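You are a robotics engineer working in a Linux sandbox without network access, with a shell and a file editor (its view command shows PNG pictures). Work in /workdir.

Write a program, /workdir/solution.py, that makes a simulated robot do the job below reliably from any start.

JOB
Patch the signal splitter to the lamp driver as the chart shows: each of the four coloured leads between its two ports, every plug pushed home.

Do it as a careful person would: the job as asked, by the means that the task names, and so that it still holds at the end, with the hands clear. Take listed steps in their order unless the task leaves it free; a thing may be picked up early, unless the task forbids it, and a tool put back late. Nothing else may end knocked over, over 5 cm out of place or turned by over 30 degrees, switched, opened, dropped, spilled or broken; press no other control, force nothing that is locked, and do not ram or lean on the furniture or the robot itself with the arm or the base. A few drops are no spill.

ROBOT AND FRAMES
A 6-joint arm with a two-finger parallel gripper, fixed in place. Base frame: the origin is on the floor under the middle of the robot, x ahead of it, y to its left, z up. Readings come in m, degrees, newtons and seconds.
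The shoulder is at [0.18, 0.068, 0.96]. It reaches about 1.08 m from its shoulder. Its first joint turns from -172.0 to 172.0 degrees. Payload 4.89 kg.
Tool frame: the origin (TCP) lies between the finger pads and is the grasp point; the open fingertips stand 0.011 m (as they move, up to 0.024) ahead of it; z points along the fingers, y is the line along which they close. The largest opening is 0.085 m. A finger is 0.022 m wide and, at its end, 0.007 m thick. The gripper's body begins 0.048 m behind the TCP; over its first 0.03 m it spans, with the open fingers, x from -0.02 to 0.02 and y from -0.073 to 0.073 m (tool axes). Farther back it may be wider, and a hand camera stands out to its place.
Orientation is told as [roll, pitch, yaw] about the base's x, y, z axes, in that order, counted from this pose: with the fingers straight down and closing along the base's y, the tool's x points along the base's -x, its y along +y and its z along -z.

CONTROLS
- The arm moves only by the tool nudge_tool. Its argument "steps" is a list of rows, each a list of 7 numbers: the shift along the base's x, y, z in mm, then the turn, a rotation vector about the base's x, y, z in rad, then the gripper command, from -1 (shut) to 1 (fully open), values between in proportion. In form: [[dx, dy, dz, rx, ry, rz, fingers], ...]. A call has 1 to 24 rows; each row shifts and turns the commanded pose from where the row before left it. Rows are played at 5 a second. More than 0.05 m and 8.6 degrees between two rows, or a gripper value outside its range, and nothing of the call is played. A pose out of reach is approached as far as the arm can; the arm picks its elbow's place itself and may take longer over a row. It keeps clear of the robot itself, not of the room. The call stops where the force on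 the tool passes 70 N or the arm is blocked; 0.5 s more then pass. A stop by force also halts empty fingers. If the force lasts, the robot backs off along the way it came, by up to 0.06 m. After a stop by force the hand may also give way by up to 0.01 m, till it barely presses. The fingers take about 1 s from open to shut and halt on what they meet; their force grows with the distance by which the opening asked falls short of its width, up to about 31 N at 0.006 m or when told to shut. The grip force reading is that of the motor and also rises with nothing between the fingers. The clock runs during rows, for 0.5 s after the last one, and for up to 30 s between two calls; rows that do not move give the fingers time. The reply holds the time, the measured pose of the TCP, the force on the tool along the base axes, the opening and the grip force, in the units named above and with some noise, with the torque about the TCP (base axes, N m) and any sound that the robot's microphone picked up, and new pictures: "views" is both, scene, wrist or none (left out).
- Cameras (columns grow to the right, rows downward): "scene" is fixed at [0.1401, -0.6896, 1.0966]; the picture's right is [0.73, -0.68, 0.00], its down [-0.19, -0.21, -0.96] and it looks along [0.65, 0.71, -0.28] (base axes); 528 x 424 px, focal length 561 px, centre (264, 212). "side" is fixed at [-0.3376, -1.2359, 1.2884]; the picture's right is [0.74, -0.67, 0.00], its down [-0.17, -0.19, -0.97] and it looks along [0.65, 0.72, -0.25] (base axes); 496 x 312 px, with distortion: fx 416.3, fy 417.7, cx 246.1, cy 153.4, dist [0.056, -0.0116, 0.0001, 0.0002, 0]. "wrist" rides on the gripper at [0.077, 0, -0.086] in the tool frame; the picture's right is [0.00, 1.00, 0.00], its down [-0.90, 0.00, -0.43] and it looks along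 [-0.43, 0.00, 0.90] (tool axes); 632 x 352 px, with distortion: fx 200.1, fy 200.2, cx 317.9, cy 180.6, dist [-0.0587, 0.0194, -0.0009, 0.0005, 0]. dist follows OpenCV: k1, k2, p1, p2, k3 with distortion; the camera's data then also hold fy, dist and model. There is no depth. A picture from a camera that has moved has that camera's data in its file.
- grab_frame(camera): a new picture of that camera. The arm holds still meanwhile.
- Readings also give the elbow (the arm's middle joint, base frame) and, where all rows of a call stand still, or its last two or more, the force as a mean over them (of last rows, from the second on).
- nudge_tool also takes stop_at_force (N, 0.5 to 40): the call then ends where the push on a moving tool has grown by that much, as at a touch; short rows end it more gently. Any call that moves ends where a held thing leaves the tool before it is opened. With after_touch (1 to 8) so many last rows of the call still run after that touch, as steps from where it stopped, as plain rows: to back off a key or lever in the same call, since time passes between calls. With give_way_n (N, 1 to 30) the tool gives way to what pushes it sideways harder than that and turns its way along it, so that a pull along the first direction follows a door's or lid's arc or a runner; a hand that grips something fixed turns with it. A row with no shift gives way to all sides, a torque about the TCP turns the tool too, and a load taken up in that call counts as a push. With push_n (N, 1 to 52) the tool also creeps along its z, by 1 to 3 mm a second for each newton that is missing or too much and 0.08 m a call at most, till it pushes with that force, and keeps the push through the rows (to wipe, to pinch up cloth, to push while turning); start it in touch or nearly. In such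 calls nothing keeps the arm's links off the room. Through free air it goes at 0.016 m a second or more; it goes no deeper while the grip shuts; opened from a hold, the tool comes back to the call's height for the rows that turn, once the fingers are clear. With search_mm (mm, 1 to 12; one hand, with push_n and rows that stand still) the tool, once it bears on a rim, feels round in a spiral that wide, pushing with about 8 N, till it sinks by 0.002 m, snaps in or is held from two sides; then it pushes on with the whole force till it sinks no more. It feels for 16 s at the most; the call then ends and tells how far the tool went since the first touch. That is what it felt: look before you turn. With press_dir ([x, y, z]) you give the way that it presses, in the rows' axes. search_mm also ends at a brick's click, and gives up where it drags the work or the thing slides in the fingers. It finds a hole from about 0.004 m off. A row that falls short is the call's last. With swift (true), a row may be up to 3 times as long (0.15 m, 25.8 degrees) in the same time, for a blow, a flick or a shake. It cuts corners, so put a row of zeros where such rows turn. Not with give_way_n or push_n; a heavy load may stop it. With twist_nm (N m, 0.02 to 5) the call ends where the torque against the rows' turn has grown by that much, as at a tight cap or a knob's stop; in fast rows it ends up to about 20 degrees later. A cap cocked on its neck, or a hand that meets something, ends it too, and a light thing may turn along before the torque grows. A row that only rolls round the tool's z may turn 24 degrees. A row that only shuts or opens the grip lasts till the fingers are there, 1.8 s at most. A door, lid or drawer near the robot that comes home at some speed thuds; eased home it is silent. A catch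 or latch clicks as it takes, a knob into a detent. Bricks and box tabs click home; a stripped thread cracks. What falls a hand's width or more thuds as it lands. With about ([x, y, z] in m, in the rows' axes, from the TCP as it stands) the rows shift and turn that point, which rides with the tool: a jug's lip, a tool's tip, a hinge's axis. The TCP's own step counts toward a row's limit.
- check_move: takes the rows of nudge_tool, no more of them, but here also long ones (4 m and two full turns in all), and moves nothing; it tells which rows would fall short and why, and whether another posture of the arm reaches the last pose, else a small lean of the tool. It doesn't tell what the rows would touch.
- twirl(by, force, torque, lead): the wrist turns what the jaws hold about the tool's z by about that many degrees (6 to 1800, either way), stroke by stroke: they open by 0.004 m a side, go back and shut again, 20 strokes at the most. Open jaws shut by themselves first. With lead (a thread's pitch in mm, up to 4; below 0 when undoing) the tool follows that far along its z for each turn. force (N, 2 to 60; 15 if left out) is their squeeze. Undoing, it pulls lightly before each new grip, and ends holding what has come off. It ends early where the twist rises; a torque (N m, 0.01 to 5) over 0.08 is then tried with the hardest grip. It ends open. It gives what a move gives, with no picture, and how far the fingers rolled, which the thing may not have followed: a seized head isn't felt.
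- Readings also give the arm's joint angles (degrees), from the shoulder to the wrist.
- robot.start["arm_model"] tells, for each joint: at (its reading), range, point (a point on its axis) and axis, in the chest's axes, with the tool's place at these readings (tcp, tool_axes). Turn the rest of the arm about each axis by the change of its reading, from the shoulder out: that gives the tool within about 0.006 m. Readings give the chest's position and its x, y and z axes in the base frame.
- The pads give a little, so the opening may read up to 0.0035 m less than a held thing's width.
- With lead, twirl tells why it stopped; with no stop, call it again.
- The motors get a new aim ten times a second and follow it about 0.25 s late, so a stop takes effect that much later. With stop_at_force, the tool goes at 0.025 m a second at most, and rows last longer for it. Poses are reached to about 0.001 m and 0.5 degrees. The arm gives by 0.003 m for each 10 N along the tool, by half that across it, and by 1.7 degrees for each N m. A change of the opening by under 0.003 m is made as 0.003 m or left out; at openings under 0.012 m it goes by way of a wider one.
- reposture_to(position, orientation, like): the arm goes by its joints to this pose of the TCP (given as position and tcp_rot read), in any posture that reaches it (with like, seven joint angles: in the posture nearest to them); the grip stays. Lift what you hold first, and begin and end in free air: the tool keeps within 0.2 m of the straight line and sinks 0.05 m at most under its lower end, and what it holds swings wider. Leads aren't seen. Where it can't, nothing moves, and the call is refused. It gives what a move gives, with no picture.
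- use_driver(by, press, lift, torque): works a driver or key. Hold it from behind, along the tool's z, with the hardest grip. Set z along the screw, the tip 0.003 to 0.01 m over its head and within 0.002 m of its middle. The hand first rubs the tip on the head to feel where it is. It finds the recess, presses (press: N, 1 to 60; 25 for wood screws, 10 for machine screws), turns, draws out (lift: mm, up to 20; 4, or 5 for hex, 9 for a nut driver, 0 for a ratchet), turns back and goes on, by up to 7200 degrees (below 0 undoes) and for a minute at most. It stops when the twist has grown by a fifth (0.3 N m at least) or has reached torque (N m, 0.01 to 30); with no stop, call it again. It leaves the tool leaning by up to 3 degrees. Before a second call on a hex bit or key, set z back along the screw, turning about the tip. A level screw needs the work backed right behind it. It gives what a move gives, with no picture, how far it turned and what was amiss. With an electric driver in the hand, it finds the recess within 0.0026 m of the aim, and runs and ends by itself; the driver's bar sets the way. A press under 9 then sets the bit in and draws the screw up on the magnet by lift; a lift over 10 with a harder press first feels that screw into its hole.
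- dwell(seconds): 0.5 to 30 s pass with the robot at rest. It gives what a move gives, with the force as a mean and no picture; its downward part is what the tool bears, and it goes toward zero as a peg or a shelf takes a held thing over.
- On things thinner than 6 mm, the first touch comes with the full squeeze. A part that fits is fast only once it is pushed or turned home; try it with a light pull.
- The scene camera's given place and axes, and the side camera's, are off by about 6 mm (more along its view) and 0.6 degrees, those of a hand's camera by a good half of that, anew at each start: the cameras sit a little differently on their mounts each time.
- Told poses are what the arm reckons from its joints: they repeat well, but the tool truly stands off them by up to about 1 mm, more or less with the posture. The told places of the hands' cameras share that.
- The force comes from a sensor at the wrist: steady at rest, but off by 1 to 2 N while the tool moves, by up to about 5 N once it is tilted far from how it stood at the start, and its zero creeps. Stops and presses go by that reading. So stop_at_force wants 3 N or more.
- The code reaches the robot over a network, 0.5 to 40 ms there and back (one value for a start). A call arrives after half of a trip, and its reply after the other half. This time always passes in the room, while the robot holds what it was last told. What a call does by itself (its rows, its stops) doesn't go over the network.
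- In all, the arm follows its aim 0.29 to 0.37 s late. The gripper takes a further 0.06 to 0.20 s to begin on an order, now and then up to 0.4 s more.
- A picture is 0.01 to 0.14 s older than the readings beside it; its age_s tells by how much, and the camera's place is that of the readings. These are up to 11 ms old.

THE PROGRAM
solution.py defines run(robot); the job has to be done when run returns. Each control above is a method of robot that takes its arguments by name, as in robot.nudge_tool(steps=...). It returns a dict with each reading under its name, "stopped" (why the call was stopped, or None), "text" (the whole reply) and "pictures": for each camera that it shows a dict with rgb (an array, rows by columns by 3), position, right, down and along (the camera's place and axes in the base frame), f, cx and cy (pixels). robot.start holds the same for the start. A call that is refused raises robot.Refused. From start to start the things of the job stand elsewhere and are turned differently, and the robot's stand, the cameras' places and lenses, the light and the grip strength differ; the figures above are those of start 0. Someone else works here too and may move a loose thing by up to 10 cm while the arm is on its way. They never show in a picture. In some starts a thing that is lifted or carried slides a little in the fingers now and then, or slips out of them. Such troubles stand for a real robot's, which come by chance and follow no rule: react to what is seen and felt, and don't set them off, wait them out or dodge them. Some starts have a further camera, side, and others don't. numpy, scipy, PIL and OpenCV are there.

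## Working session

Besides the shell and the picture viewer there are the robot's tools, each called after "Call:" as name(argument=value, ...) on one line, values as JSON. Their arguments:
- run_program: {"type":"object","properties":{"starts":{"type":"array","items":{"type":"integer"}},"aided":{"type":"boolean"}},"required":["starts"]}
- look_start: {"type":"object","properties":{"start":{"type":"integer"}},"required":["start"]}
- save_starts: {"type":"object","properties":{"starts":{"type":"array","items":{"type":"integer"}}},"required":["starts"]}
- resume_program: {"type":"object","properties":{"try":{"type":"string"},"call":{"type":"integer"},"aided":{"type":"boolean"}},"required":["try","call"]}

Start 0 reads:
t: 0.0
position: [0.3957, -0.3197, 1.0406]
tcp_rot: [0.0, 0.0, 0.1]
ft_force: [0.0, 0.0, 0.0]
moment: [0.0, 0.0, 0.0]
grip_width: 0.0851
gripper_force: 0.1
joint angles: [-60.4, -4.7, 0.0, 109.6, 104.9, 90.0, -60.5]
elbow: [0.0491, 0.034, 1.384]
chest position: [-0.0002, 0.0001, 0.9598]
chest axes: [[1.0, 0.0, 0.0], [0.0, 1.0, 0.0], [0.0, 0.0, 1.0]]
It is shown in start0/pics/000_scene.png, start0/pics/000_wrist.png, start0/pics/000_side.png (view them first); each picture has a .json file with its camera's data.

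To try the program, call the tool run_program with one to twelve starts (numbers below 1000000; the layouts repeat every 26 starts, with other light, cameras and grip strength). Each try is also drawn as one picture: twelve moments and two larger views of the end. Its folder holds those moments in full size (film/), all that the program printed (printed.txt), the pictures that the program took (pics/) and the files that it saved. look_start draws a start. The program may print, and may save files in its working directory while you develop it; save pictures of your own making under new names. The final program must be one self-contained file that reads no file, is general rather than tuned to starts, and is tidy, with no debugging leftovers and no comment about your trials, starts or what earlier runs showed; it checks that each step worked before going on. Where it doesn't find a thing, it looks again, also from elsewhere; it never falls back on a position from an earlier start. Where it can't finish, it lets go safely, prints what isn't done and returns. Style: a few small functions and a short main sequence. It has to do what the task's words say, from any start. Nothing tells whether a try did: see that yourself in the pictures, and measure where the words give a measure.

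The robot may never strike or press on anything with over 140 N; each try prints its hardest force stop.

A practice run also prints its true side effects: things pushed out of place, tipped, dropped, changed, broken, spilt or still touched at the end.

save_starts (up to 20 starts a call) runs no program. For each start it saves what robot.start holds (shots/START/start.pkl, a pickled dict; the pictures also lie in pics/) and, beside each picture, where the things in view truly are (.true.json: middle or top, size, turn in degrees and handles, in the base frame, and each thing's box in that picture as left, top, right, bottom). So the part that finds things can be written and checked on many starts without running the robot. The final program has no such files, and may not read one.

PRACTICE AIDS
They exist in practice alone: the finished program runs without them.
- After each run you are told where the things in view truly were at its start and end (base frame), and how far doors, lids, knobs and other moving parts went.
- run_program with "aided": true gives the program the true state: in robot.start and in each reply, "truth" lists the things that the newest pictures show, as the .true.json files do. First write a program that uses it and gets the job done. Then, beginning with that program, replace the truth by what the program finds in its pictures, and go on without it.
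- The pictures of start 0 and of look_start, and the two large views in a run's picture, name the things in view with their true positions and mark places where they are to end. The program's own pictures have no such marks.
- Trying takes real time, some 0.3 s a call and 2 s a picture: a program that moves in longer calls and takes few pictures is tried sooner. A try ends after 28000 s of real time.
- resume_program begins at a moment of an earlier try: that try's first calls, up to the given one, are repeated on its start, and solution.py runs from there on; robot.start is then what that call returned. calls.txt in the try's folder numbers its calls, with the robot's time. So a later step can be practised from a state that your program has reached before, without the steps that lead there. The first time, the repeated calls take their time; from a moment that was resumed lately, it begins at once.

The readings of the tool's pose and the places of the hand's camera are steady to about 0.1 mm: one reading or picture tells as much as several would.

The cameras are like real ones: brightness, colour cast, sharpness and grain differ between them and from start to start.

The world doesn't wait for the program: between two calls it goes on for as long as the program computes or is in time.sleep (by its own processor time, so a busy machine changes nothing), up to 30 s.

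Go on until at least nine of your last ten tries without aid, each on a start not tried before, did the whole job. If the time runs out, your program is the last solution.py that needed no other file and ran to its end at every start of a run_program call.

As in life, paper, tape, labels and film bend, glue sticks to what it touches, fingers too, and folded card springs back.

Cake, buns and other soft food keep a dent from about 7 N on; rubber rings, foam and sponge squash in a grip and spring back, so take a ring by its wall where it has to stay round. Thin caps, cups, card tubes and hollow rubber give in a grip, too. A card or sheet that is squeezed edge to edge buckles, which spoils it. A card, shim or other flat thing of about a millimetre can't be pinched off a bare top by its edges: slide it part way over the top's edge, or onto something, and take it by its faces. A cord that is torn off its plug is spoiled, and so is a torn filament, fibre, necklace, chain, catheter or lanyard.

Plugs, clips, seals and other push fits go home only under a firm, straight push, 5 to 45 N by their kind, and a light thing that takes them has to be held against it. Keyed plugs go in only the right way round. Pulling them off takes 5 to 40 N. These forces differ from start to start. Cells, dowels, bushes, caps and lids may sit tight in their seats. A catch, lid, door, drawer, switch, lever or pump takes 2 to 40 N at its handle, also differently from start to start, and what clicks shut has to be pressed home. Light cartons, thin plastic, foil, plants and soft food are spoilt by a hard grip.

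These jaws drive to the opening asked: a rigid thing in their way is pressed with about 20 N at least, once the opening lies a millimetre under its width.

```bash
cd /workdir; ls -laR . | head -50; cat start0/pics/*.json; nproc; free -g; python3 -c "import cv2, scipy, numpy; print(cv2.__version__, scipy.__version__, numpy.__version__)"; pip list 2>/dev/null
```

```text
.:
total 16
drwxr-xr-x  4 agent agent 4096 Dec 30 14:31 .
drwxr-xr-x 22 root  root  4096 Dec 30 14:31 ..
drwxr-xr-x  2 agent agent 4096 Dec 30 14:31 pics
drwxr-xr-x  3 agent agent 4096 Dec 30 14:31 start0

./pics:
total 8
drwxr-xr-x 2 agent agent 4096 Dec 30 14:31 .
drwxr-xr-x 4 agent agent 4096 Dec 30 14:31 ..

./start0:
total 12
drwxr-xr-x 3 agent agent 4096 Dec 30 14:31 .
drwxr-xr-x 4 agent agent 4096 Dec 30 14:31 ..
drwxr-xr-x 2 agent agent 4096 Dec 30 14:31 pics

./start0/pics:
total 996
drwxr-xr-x 2 agent agent   4096 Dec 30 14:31 .
drwxr-xr-x 3 agent agent   4096 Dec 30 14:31 ..
-rw-r--r-- 1 agent agent    199 Jan  1  1970 000_scene.json
-rw-r--r-- 1 agent agent 400857 Jan  1  1970 000_scene.png
-rw-r--r-- 1 agent agent    275 Jan  1  1970 000_side.json
-rw-r--r-- 1 agent agent 256316 Jan  1  1970 000_side.png
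-rw-r--r-- 1 agent agent    275 Jan  1  1970 000_wrist.json
-rw-r--r-- 1 agent agent 337991 Jan  1  1970 000_wrist.png
{"position": [0.1401, -0.6896, 1.0966], "right": [0.7346, -0.6785, 0.0], "down": [-0.1898, -0.2055, -0.9601], "along": [0.6514, 0.7053, -0.2797], "f": 560.9, "cx": 264.0, "cy": 212.0, "age_s": 0.046}{"position": [-0.3376, -1.2359, 1.2884], "right": [0.743, -0.6693, 0.0], "down": [-0.1689, -0.1875, -0.9676], "along": [0.6476, 0.719, -0.2523], "f": 416.3, "cx": 246.1, "cy": 153.4, "fy": 417.7, "dist": [0.056, -0.0116, 0.0001, 0.0002, 0], "model": "radial", "age_s": 0.057}{"position": [0.3181, -0.3196, 1.1261], "right": [-0.0011, 1.0, 0.0008], "down": [0.9021, 0.0006, 0.4316], "along": [0.4316, 0.0012, -0.9021], "f": 200.1, "cx": 317.9, "cy": 180.6, "fy": 200.2, "dist": [-0.0587, 0.0194, -0.0009, 0.0005, 0], "model": "radial", "age_s": 0.027}2
               total        used        free      shared  buff/cache   available
Mem:               3           0           3           0           0           3
Swap:              0           0           0
4.12.0 1.16.1 2.3.5
```

View /workdir/start0/pics/000_scene.png

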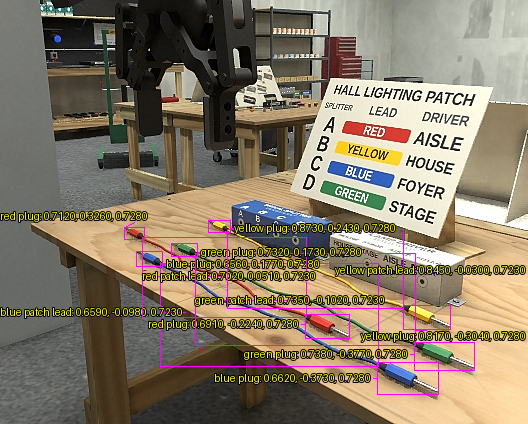

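View /workdir/start0/pics/000_wrist.png

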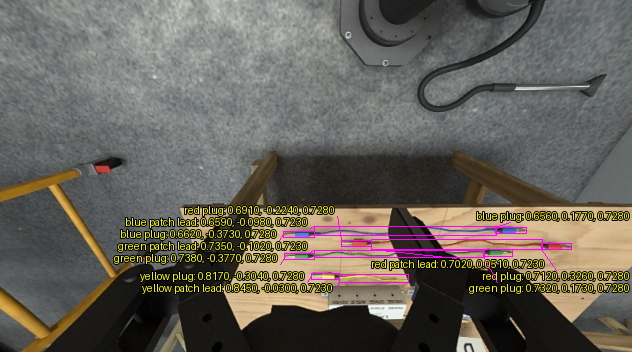

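View /workdir/start0/pics/000_side.png

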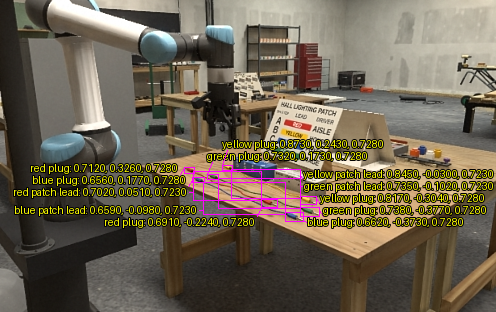

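Call:
save_starts(starts=[0,1,2,3,4,5,6,7,8,9,10,11,12,13,14,15,16,17,18,19])

```text
shots/0: start.pkl, pics/000_scene.true.json, pics/000_wrist.true.json, pics/000_side.true.json
shots/1: start.pkl, pics/000_scene.true.json, pics/000_wrist.true.json, pics/000_side.true.json
shots/2: start.pkl, pics/000_scene.true.json, pics/000_wrist.true.json, pics/000_side.true.json
shots/3: start.pkl, pics/000_scene.true.json, pics/000_wrist.true.json, pics/000_side.true.json
shots/4: start.pkl, pics/000_scene.true.json, pics/000_wrist.true.json, pics/000_side.true.json
shots/5: start.pkl, pics/000_scene.true.json, pics/000_wrist.true.json, pics/000_side.true.json
shots/6: start.pkl, pics/000_scene.true.json, pics/000_wrist.true.json, pics/000_side.true.json
shots/7: start.pkl, pics/000_scene.true.json, pics/000_wrist.true.json, pics/000_side.true.json
shots/8: start.pkl, pics/000_scene.true.json, pics/000_wrist.true.json, pics/000_side.true.json
shots/9: start.pkl, pics/000_scene.true.json, pics/000_wrist.true.json, pics/000_side.true.json
shots/10: start.pkl, pics/000_scene.true.json, pics/000_wrist.true.json, pics/000_side.true.json
shots/11: start.pkl, pics/000_scene.true.json, pics/000_wrist.true.json, pics/000_side.true.json
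shots/12: start.pkl, pics/000_scene.true.json, pics/000_wrist.true.json, pics/000_side.true.json
shots/13: start.pkl, pics/000_scene.true.json, pics/000_wrist.true.json, pics/000_side.true.json
shots/14: start.pkl, pics/000_scene.true.json, pics/000_wrist.true.json, pics/000_side.true.json
shots/15: start.pkl, pics/000_scene.true.json, pics/000_wrist.true.json, pics/000_side.true.json
shots/16: start.pkl, pics/000_scene.true.json, pics/000_wrist.true.json, pics/000_side.true.json
shots/17: start.pkl, pics/000_scene.true.json, pics/000_wrist.true.json, pics/000_side.true.json
shots/18: start.pkl, pics/000_scene.true.json, pics/000_wrist.true.json, pics/000_side.true.json
shots/19: start.pkl, pics/000_scene.true.json, pics/000_wrist.true.json, pics/000_side.true.json
```

```bash
cd /workdir; ls -R shots | head -40; cat shots/0/pics/*true.json
```

```text
shots:
0
1
10
11
12
13
14
15
16
17
18
19
2
3
4
5
6
7
8
9

shots/0:
pics
start.pkl

shots/0/pics:
000_scene.json
000_scene.png
000_scene.true.json
000_side.json
000_side.png
000_side.true.json
000_wrist.json
000_wrist.png
000_wrist.true.json

shots/1:
pics
start.pkl
{"time_s": 0.0, "things": [{"name": "blue patch lead", "centre": [0.659, -0.098, 0.723], "corners": [[0.661, -0.335, 0.728], [0.656, 0.139, 0.728], [0.656, 0.139, 0.728], [0.661, -0.335, 0.728]], "top_z": 0.728, "box": [160, 263, 378, 366]}, {"name": "blue plug", "centre": [0.656, 0.177, 0.728], "size": [0.016, 0.016, 0.08], "yaw": 1.0, "tilt": 90, "foot_top_z": [0.719, 0.736], "box": [136, 251, 162, 266]}, {"name": "blue plug", "centre": [0.662, -0.373, 0.728], "size": [0.016, 0.016, 0.08], "yaw": -179.0, "tilt": 90, "foot_top_z": [0.719, 0.736], "box": [377, 362, 438, 394]}, {"name": "red patch lead", "centre": [0.702, 0.051, 0.723], "corners": [[0.711, 0.288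, 0.728], [0.711, 0.288, 0.728], [0.693, -0.186, 0.728], [0.693, -0.186, 0.728]], "top_z": 0.728, "box": [142, 237, 306, 317]}, {"name": "red plug", "centre": [0.712, 0.326, 0.728], "size": [0.016, 0.016, 0.08], "yaw": -2.0, "tilt": 90, "foot_top_z": [0.719, 0.736], "box": [124, 227, 144, 239]}, {"name": "red plug", "centre": [0.691, -0.224, 0.728], "size": [0.016, 0.016, 0.08], "yaw": 178.0, "tilt": 90, "foot_top_z": [0.719, 0.736], "box": [305, 314, 349, 338]}, {"name": "green patch lead", "centre": [0.735, -0.102, 0.723], "corners": [[0.738, -0.339, 0.728], [0.732, 0.135, 0.728], [0.732, 0.135, 0.728], [0.738, -0.339, 0.728]], "top_z": 0.728, "box": [195, 253, 415, 345]}, {"name": "green plug", "centre": [0.732, 0.173, 0.728], "size": [0.016, 0.016, 0.08], "yaw": 1.0, "tilt": 90, "foot_top_z": [0.719, 0.736], "box": [171, 243, 197, 256]}, {"name": "green plug", "centre": [0.738, -0.377, 0.728], "size": [0.016, 0.016, 0.08], "yaw": -179.0, "tilt": 90, "foot_top_z": [0.719, 0.736], "box": [414, 342, 474, 370]}, {"name": "yellow patch lead", "centre": [0.845, -0.03, 0.723], "corners": [[0.869, 0.205, 0.728], [0.869, 0.205, 0.728], [0.821, -0.266, 0.728], [0.821, -0.266, 0.728]], "top_z": 0.728, "box": [227, 229, 403, 308]}, {"name": "yellow plug", "centre": [0.873, 0.243, 0.728], "size": [0.016, 0.016, 0.08], "yaw": -6.0, "tilt": 90, "foot_top_z": [0.719, 0.736], "box": [208, 220, 230, 232]}, {"name": "yellow plug", "centre": [0.817, -0.304, 0.728], "size": [0.016, 0.016, 0.08], "yaw": 174.0, "tilt": 90, "foot_top_z": [0.719, 0.736], "box": [403, 305, 450, 329]}]}{"time_s": 0.0, "things": [{"name": "blue patch lead", "centre": [0.659, -0.098, 0.723], "corners": [[0.661, -0.335, 0.728], [0.656, 0.139, 0.728], [0.656, 0.139, 0.728], [0.661, -0.335, 0.728]], "top_z": 0.728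, "box": [203, 182, 285, 214]}, {"name": "blue plug", "centre": [0.656, 0.177, 0.728], "size": [0.016, 0.016, 0.08], "yaw": 1.0, "tilt": 90, "foot_top_z": [0.719, 0.736], "box": [192, 177, 204, 182]}, {"name": "blue plug", "centre": [0.662, -0.373, 0.728], "size": [0.016, 0.016, 0.08], "yaw": -179.0, "tilt": 90, "foot_top_z": [0.719, 0.736], "box": [285, 212, 303, 221]}, {"name": "red patch lead", "centre": [0.702, 0.051, 0.723], "corners": [[0.711, 0.288, 0.728], [0.711, 0.288, 0.728], [0.693, -0.186, 0.728], [0.693, -0.186, 0.728]], "top_z": 0.728, "box": [193, 171, 261, 200]}, {"name": "red plug", "centre": [0.712, 0.326, 0.728], "size": [0.016, 0.016, 0.08], "yaw": -2.0, "tilt": 90, "foot_top_z": [0.719, 0.736], "box": [184, 167, 194, 173]}, {"name": "red plug", "centre": [0.691, -0.224, 0.728], "size": [0.016, 0.016, 0.08], "yaw": 178.0, "tilt": 90, "foot_top_z": [0.719, 0.736], "box": [261, 199, 277, 207]}, {"name": "green patch lead", "centre": [0.735, -0.102, 0.723], "corners": [[0.738, -0.339, 0.728], [0.732, 0.135, 0.728], [0.732, 0.135, 0.728], [0.738, -0.339, 0.728]], "top_z": 0.728, "box": [218, 178, 300, 208]}, {"name": "green plug", "centre": [0.732, 0.173, 0.728], "size": [0.016, 0.016, 0.08], "yaw": 1.0, "tilt": 90, "foot_top_z": [0.719, 0.736], "box": [207, 174, 218, 179]}, {"name": "green plug", "centre": [0.738, -0.377, 0.728], "size": [0.016, 0.016, 0.08], "yaw": -179.0, "tilt": 90, "foot_top_z": [0.719, 0.736], "box": [300, 207, 319, 216]}, {"name": "yellow patch lead", "centre": [0.845, -0.03, 0.723], "corners": [[0.869, 0.205, 0.728], [0.869, 0.205, 0.728], [0.821, -0.266, 0.728], [0.821, -0.266, 0.728]], "top_z": 0.728, "box": [231, 169, 300, 198]}, {"name": "yellow plug", "centre": [0.873, 0.243, 0.728], "size": [0.016, 0.016, 0.08], "yaw": -6.0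, "tilt": 90, "foot_top_z": [0.719, 0.736], "box": [222, 165, 232, 170]}, {"name": "yellow plug", "centre": [0.817, -0.304, 0.728], "size": [0.016, 0.016, 0.08], "yaw": 174.0, "tilt": 90, "foot_top_z": [0.719, 0.736], "box": [300, 196, 316, 204]}]}{"time_s": 0.0, "things": [{"name": "blue patch lead", "centre": [0.659, -0.098, 0.723], "corners": [[0.661, -0.335, 0.728], [0.656, 0.139, 0.728], [0.656, 0.139, 0.728], [0.661, -0.335, 0.728]], "top_z": 0.728, "box": [314, 226, 496, 235]}, {"name": "blue plug", "centre": [0.656, 0.177, 0.728], "size": [0.016, 0.016, 0.08], "yaw": 1.0, "tilt": 90, "foot_top_z": [0.719, 0.736], "box": [495, 227, 526, 233]}, {"name": "blue plug", "centre": [0.662, -0.373, 0.728], "size": [0.016, 0.016, 0.08], "yaw": -179.0, "tilt": 90, "foot_top_z": [0.719, 0.736], "box": [283, 231, 314, 237]}, {"name": "red patch lead", "centre": [0.702, 0.051, 0.723], "corners": [[0.711, 0.288, 0.728], [0.711, 0.288, 0.728], [0.693, -0.186, 0.728], [0.693, -0.186, 0.728]], "top_z": 0.728, "box": [371, 239, 542, 249]}, {"name": "red plug", "centre": [0.712, 0.326, 0.728], "size": [0.016, 0.016, 0.08], "yaw": -2.0, "tilt": 90, "foot_top_z": [0.719, 0.736], "box": [541, 243, 571, 249]}, {"name": "red plug", "centre": [0.691, -0.224, 0.728], "size": [0.016, 0.016, 0.08], "yaw": 178.0, "tilt": 90, "foot_top_z": [0.719, 0.736], "box": [341, 240, 371, 246]}, {"name": "green patch lead", "centre": [0.735, -0.102, 0.723], "corners": [[0.738, -0.339, 0.728], [0.732, 0.135, 0.728], [0.732, 0.135, 0.728], [0.738, -0.339, 0.728]], "top_z": 0.728, "box": [314, 250, 484, 257]}, {"name": "green plug", "centre": [0.732, 0.173, 0.728], "size": [0.016, 0.016, 0.08], "yaw": 1.0, "tilt": 90, "foot_top_z": [0.719, 0.736], "box": [483, 249, 512, 256]}, {"name": "green plug", "centre":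 [0.738, -0.377, 0.728], "size": [0.016, 0.016, 0.08], "yaw": -179.0, "tilt": 90, "foot_top_z": [0.719, 0.736], "box": [284, 253, 314, 259]}, {"name": "yellow patch lead", "centre": [0.845, -0.03, 0.723], "corners": [[0.869, 0.205, 0.728], [0.869, 0.205, 0.728], [0.821, -0.266, 0.728], [0.821, -0.266, 0.728]], "top_z": 0.728, "box": [339, 274, 408, 282]}, {"name": "yellow plug", "centre": [0.873, 0.243, 0.728], "size": [0.016, 0.016, 0.08], "yaw": -6.0, "tilt": 90, "foot_top_z": [0.719, 0.736]}, {"name": "yellow plug", "centre": [0.817, -0.304, 0.728], "size": [0.016, 0.016, 0.08], "yaw": 174.0, "tilt": 90, "foot_top_z": [0.719, 0.736], "box": [311, 273, 339, 279]}]}
```

Call:
save_starts(starts=[20,21,22,23,24,25,26,27,28,29,30,31])

```text
shots/20: start.pkl, pics/000_scene.true.json, pics/000_wrist.true.json, pics/000_side.true.json
shots/21: start.pkl, pics/000_scene.true.json, pics/000_wrist.true.json, pics/000_side.true.json
shots/22: start.pkl, pics/000_scene.true.json, pics/000_wrist.true.json, pics/000_side.true.json
shots/23: start.pkl, pics/000_scene.true.json, pics/000_wrist.true.json, pics/000_side.true.json
shots/24: start.pkl, pics/000_scene.true.json, pics/000_wrist.true.json, pics/000_side.true.json
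shots/25: start.pkl, pics/000_scene.true.json, pics/000_wrist.true.json, pics/000_side.true.json
shots/26: start.pkl, pics/000_scene.true.json, pics/000_wrist.true.json, pics/000_side.true.json
shots/27: start.pkl, pics/000_scene.true.json, pics/000_wrist.true.json, pics/000_side.true.json
shots/28: start.pkl, pics/000_scene.true.json, pics/000_wrist.true.json, pics/000_side.true.json
shots/29: start.pkl, pics/000_scene.true.json, pics/000_wrist.true.json, pics/000_side.true.json
shots/30: start.pkl, pics/000_scene.true.json, pics/000_wrist.true.json, pics/000_side.true.json
shots/31: start.pkl, pics/000_scene.true.json, pics/000_wrist.true.json, pics/000_side.true.json
```

```bash
cd /workdir; mkdir -p v; cat > m.py <<'E'
import pickle, numpy as np, cv2
s=pickle.load(open('shots/0/start.pkl','rb'))
for k,v in s.items():
    if k!='pictures': print(k,v)
print({k:{a:b for a,b in v.items() if a!='rgb'} for k,v in s['pictures'].items()})
for g in range(0,30,6):
    ims=[]
    for i in range(g,g+6):
        s=pickle.load(open(f'shots/{i}/start.pkl','rb'))
        im=s['pictures']['scene']['rgb'][:,:,::-1].copy()
        print(i,im.shape,s['pictures']['scene']['position'],s['pictures']['scene']['f'],s['pictures']['wrist']['rgb'].shape,s['pictures']['wrist']['f'],s['position'],s['tcp_rot'],list(s['pictures']))
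        c=np.zeros((480,640,3),np.uint8); h,w=im.shape[:2]; c[:min(h,480),:min(w,640)]=im[:480,:640]
        cv2.putText(c,str(i),(5,25),0,1,(0,255,255),2)
        ims.append(c)
    cv2.imwrite(f'v/sc{g}.png',np.vstack([np.hstack(ims[:3]),np.hstack(ims[3:])]))
E
python3 m.py
```

```text
stopped None
text t: 0.0
position: [0.3957, -0.3197, 1.0406]
tcp_rot: [0.0, 0.0, 0.1]
ft_force: [0.0, 0.0, 0.0]
moment: [0.0, 0.0, 0.0]
grip_width: 0.0851
gripper_force: 0.1
joint angles: [-60.4, -4.7, 0.0, 109.6, 104.9, 90.0, -60.5]
elbow: [0.0491, 0.034, 1.384]
chest position: [-0.0002, 0.0001, 0.9598]
chest axes: [[1.0, 0.0, 0.0], [0.0, 1.0, 0.0], [0.0, 0.0, 1.0]]
t 0.0
position [0.3957, -0.3197, 1.0406]
tcp_rot [0.0, 0.0, 0.1]
ft_force [0.0, 0.0, 0.0]
moment [0.0, 0.0, 0.0]
grip_width 0.0851
gripper_force 0.1
joint angles [-60.4, -4.7, 0.0, 109.6, 104.9, 90.0, -60.5]
elbow [0.0491, 0.034, 1.384]
chest position [-0.0002, 0.0001, 0.9598]
chest axes [[1.0, 0.0, 0.0], [0.0, 1.0, 0.0], [0.0, 0.0, 1.0]]
arm_model {'at': [-60.4, -4.73, 0.0, 109.63, 104.93, 89.96, -60.47], 'range': [[-170.0, 170.0], [-95.0, 112.0], [0.0, 0.0], [2.0, 164.0], [-66.0, 273.0], [-170.0, 170.0], [-175.0, 175.0]], 'point': [[0.06, 0.0, 0.0], [0.18, 0.0682, 0.0], [0.18, 0.0682, 0.0], [0.0488, 0.0339, 0.4236], [0.2359, -0.2954, 0.3227], [0.3463, -0.2327, 0.3227], [0.3958, -0.3197, 0.2228]], 'axis': [[0.0, 0.0, 1.0], [0.8695, 0.4939, 0.0], [0.0, 0.0, 0.0], [0.8695, 0.4939, 0.0], [-0.8695, -0.4939, 0.0], [-0.4939, 0.8695, -0.0005], [0.0009, -0.0001, -1.0]], 'slides': [False, False, False, False, False, False, False], 'tcp': [0.3959, -0.3197, 0.0807], 'tool_axes': [[-1.0, -0.0012, -0.0009], [-0.0012, 1.0, -0.0001], [0.0009, -0.0001, -1.0]]}
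{'scene': {'position': array([ 0.1401, -0.6896,  1.0966]), 'right': array([ 0.7346, -0.6785,  0.    ]), 'down': array([-0.1898, -0.2055, -0.9601]), 'along': array([ 0.6514,  0.7053, -0.2797]), 'f': 560.9, 'cx': 264.0, 'cy': 212.0, 'age_s': 0.046}, 'wrist': {'position': array([ 0.3181, -0.3196,  1.1261]), 'right': array([-1.1e-03,  1.0e+00,  8.0e-04]), 'down': array([9.021e-01, 6.000e-04, 4.316e-01]), 'along': array([ 0.4316,  0.0012, -0.9021]), 'f': 200.1, 'cx': 317.9, 'cy': 180.6, 'fy': 200.2, 'dist': array([-0.0587,  0.0194, -0.0009,  0.0005,  0.    ]), 'model': 'radial', 'age_s': 0.027}, 'side': {'position': array([-0.3376, -1.2359,  1.2884]), 'right': array([ 0.743 , -0.6693,  0.    ]), 'down': array([-0.1689, -0.1875, -0.9676]), 'along': array([ 0.6476,  0.719 , -0.2523]), 'f': 416.3, 'cx': 246.1, 'cy': 153.4, 'fy': 417.7, 'dist': array([ 0.056 , -0.0116,  0.0001,  0.0002,  0.    ]), 'model': 'radial', 'age_s': 0.057}}
0 (424, 528, 3) [ 0.1401 -0.6896  1.0966] 560.9 (352, 632, 3) 200.1 [0.3957, -0.3197, 1.0406] [0.0, 0.0, 0.1] ['scene', 'wrist', 'side']
1 (424, 528, 3) [0.0729 0.7861 1.1087] 532.7 (352, 632, 3) 200.1 [0.4966, -0.3802, 0.9978] [-0.1, 0.1, 0.0] ['scene', 'wrist', 'side']
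2 (424, 528, 3) [-0.1128  0.9936  1.1122] 582.5 (352, 632, 3) 200.1 [0.508, 0.0693, 1.0677] [0.0, 0.0, -0.1] ['scene', 'wrist', 'side']
3 (424, 528, 3) [-0.0929 -0.5735  1.0567] 475.7 (352, 632, 3) 200.1 [0.534, -0.169, 1.0186] [0.0, 0.0, 0.0] ['scene', 'wrist', 'side']
4 (424, 528, 3) [0.2379 0.521  1.3584] 535.0 (352, 632, 3) 200.1 [0.4881, -0.2076, 1.0533] [-0.1, 0.0, 0.0] ['scene', 'wrist', 'side']
5 (424, 528, 3) [ 0.0406 -0.6979  1.3509] 540.1 (352, 632, 3) 200.1 [0.5325, 0.1744, 1.0041] [0.0, 0.0, 0.0] ['scene', 'wrist', 'side']
6 (424, 528, 3) [-0.0238 -0.9414  1.1093] 582.5 (352, 632, 3) 200.1 [0.508, -0.1912, 1.0143] [-0.1, 0.0, 0.0] ['scene', 'wrist', 'side']
7 (424, 528, 3) [0.0051 0.9658 1.0945] 582.5 (352, 632, 3) 200.1 [0.516, 0.2707, 1.0711] [0.0, 0.0, -0.1] ['scene', 'wrist', 'side']
8 (424, 528, 3) [0.2558 0.7221 1.2441] 469.5 (352, 632, 3) 200.1 [0.4573, -0.2664, 1.0054] [0.0, 0.0, 0.0] ['scene', 'wrist', 'side']
9 (424, 528, 3) [ 0.0222 -0.6109  1.0998] 481.7 (352, 632, 3) 200.1 [0.5286, -0.0131, 1.0235] [0.0, 0.0, 0.0] ['scene', 'wrist', 'side']
10 (424, 528, 3) [0.1032 0.6113 1.2092] 524.8 (352, 632, 3) 200.1 [0.3793, -0.2771, 1.0028] [-0.1, -0.1, 0.2] ['scene', 'wrist', 'side']
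11 (424, 528, 3) [ 0.1319 -0.5829  1.1754] 508.5 (352, 632, 3) 200.1 [0.6394, 0.0694, 1.0235] [0.0, 0.0, -0.1] ['scene', 'wrist', 'side']
12 (424, 528, 3) [0.2085 0.3346 1.492 ] 455.7 (352, 632, 3) 200.1 [0.439, -0.3273, 0.9958] [0.0, 0.0, 0.0] ['scene', 'wrist', 'side']
13 (424, 528, 3) [ 0.0124 -0.9949  1.3989] 582.5 (352, 632, 3) 200.1 [0.5249, 0.1975, 1.0662] [0.0, -0.1, 0.0] ['scene', 'wrist', 'side']
14 (424, 528, 3) [ 0.157  -0.7212  1.4028] 490.0 (352, 632, 3) 200.1 [0.5717, 0.0732, 1.0262] [0.0, 0.1, 0.0] ['scene', 'wrist', 'side']
15 (424, 528, 3) [0.0564 0.5054 1.12  ] 538.6 (352, 632, 3) 200.1 [0.5546, -0.0002, 0.9977] [0.1, 0.0, -0.1] ['scene', 'wrist', 'side']
16 (424, 528, 3) [ 0.0433 -1.07    1.1919] 582.5 (352, 632, 3) 200.1 [0.5729, 0.0448, 1.0606] [0.0, -0.1, 0.0] ['scene', 'wrist', 'side']
17 (424, 528, 3) [ 0.1527 -0.6243  1.0941] 476.2 (352, 632, 3) 200.1 [0.534, 0.17, 1.0848] [0.0, 0.0, 0.0] ['scene', 'wrist', 'side']
18 (424, 528, 3) [-0.0168 -0.6186  1.046 ] 476.4 (352, 632, 3) 200.1 [0.6015, -0.1851, 1.0338] [0.0, 0.0, 0.0] ['scene', 'wrist', 'side']
19 (424, 528, 3) [-0.2228 -0.8169  1.4008] 582.5 (352, 632, 3) 200.1 [0.5595, 0.0394, 1.0196] [0.1, 0.0, -0.1] ['scene', 'wrist', 'side']
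20 (424, 528, 3) [0.1294 0.3891 1.4568] 517.4 (352, 632, 3) 200.1 [0.3421, -0.3403, 0.997] [-0.1, 0.0, 0.1] ['scene', 'wrist', 'side']
21 (424, 528, 3) [ 0.2483 -0.3427  1.3703] 480.2 (352, 632, 3) 200.1 [0.5436, 0.1219, 0.9864] [0.0, 0.0, -0.1] ['scene', 'wrist', 'side']
22 (424, 528, 3) [-0.2434  0.7335  1.5689] 582.5 (352, 632, 3) 200.1 [0.6027, 0.077, 0.9822] [0.0, 0.0, -0.1] ['scene', 'wrist', 'side']
23 (424, 528, 3) [ 0.0494 -0.5086  1.1538] 523.9 (352, 632, 3) 200.1 [0.503, -0.1261, 1.0316] [-0.1, -0.1, -0.2] ['scene', 'wrist', 'side']
24 (424, 528, 3) [0.2187 0.726  1.149 ] 493.7 (352, 632, 3) 200.1 [0.3899, -0.4146, 1.0356] [-0.1, 0.0, 0.0] ['scene', 'wrist', 'side']
25 (424, 528, 3) [ 0.2334 -0.7014  1.2051] 513.0 (352, 632, 3) 200.1 [0.5342, 0.2578, 1.0403] [0.0, -0.1, 0.1] ['scene', 'wrist', 'side']
26 (424, 528, 3) [ 0.1013 -0.7033  1.223 ] 581.8 (352, 632, 3) 200.1 [0.3585, 0.3395, 1.0228] [0.0, 0.0, 0.0] ['scene', 'wrist', 'side']
27 (424, 528, 3) [0.0541 0.5684 1.4496] 525.0 (352, 632, 3) 200.1 [0.5475, 0.1201, 1.0748] [0.0, 0.0, 0.0] ['scene', 'wrist', 'side']
28 (424, 528, 3) [0.0581 0.7643 1.0484] 469.4 (352, 632, 3) 200.1 [0.4297, -0.3471, 1.0638] [0.1, -0.1, 0.0] ['scene', 'wrist', 'side']
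29 (424, 528, 3) [ 0.127  -0.681   1.3611] 459.8 (352, 632, 3) 200.1 [0.4243, 0.2251, 1.042] [0.0, 0.0, 0.0] ['scene', 'wrist', 'side']
```

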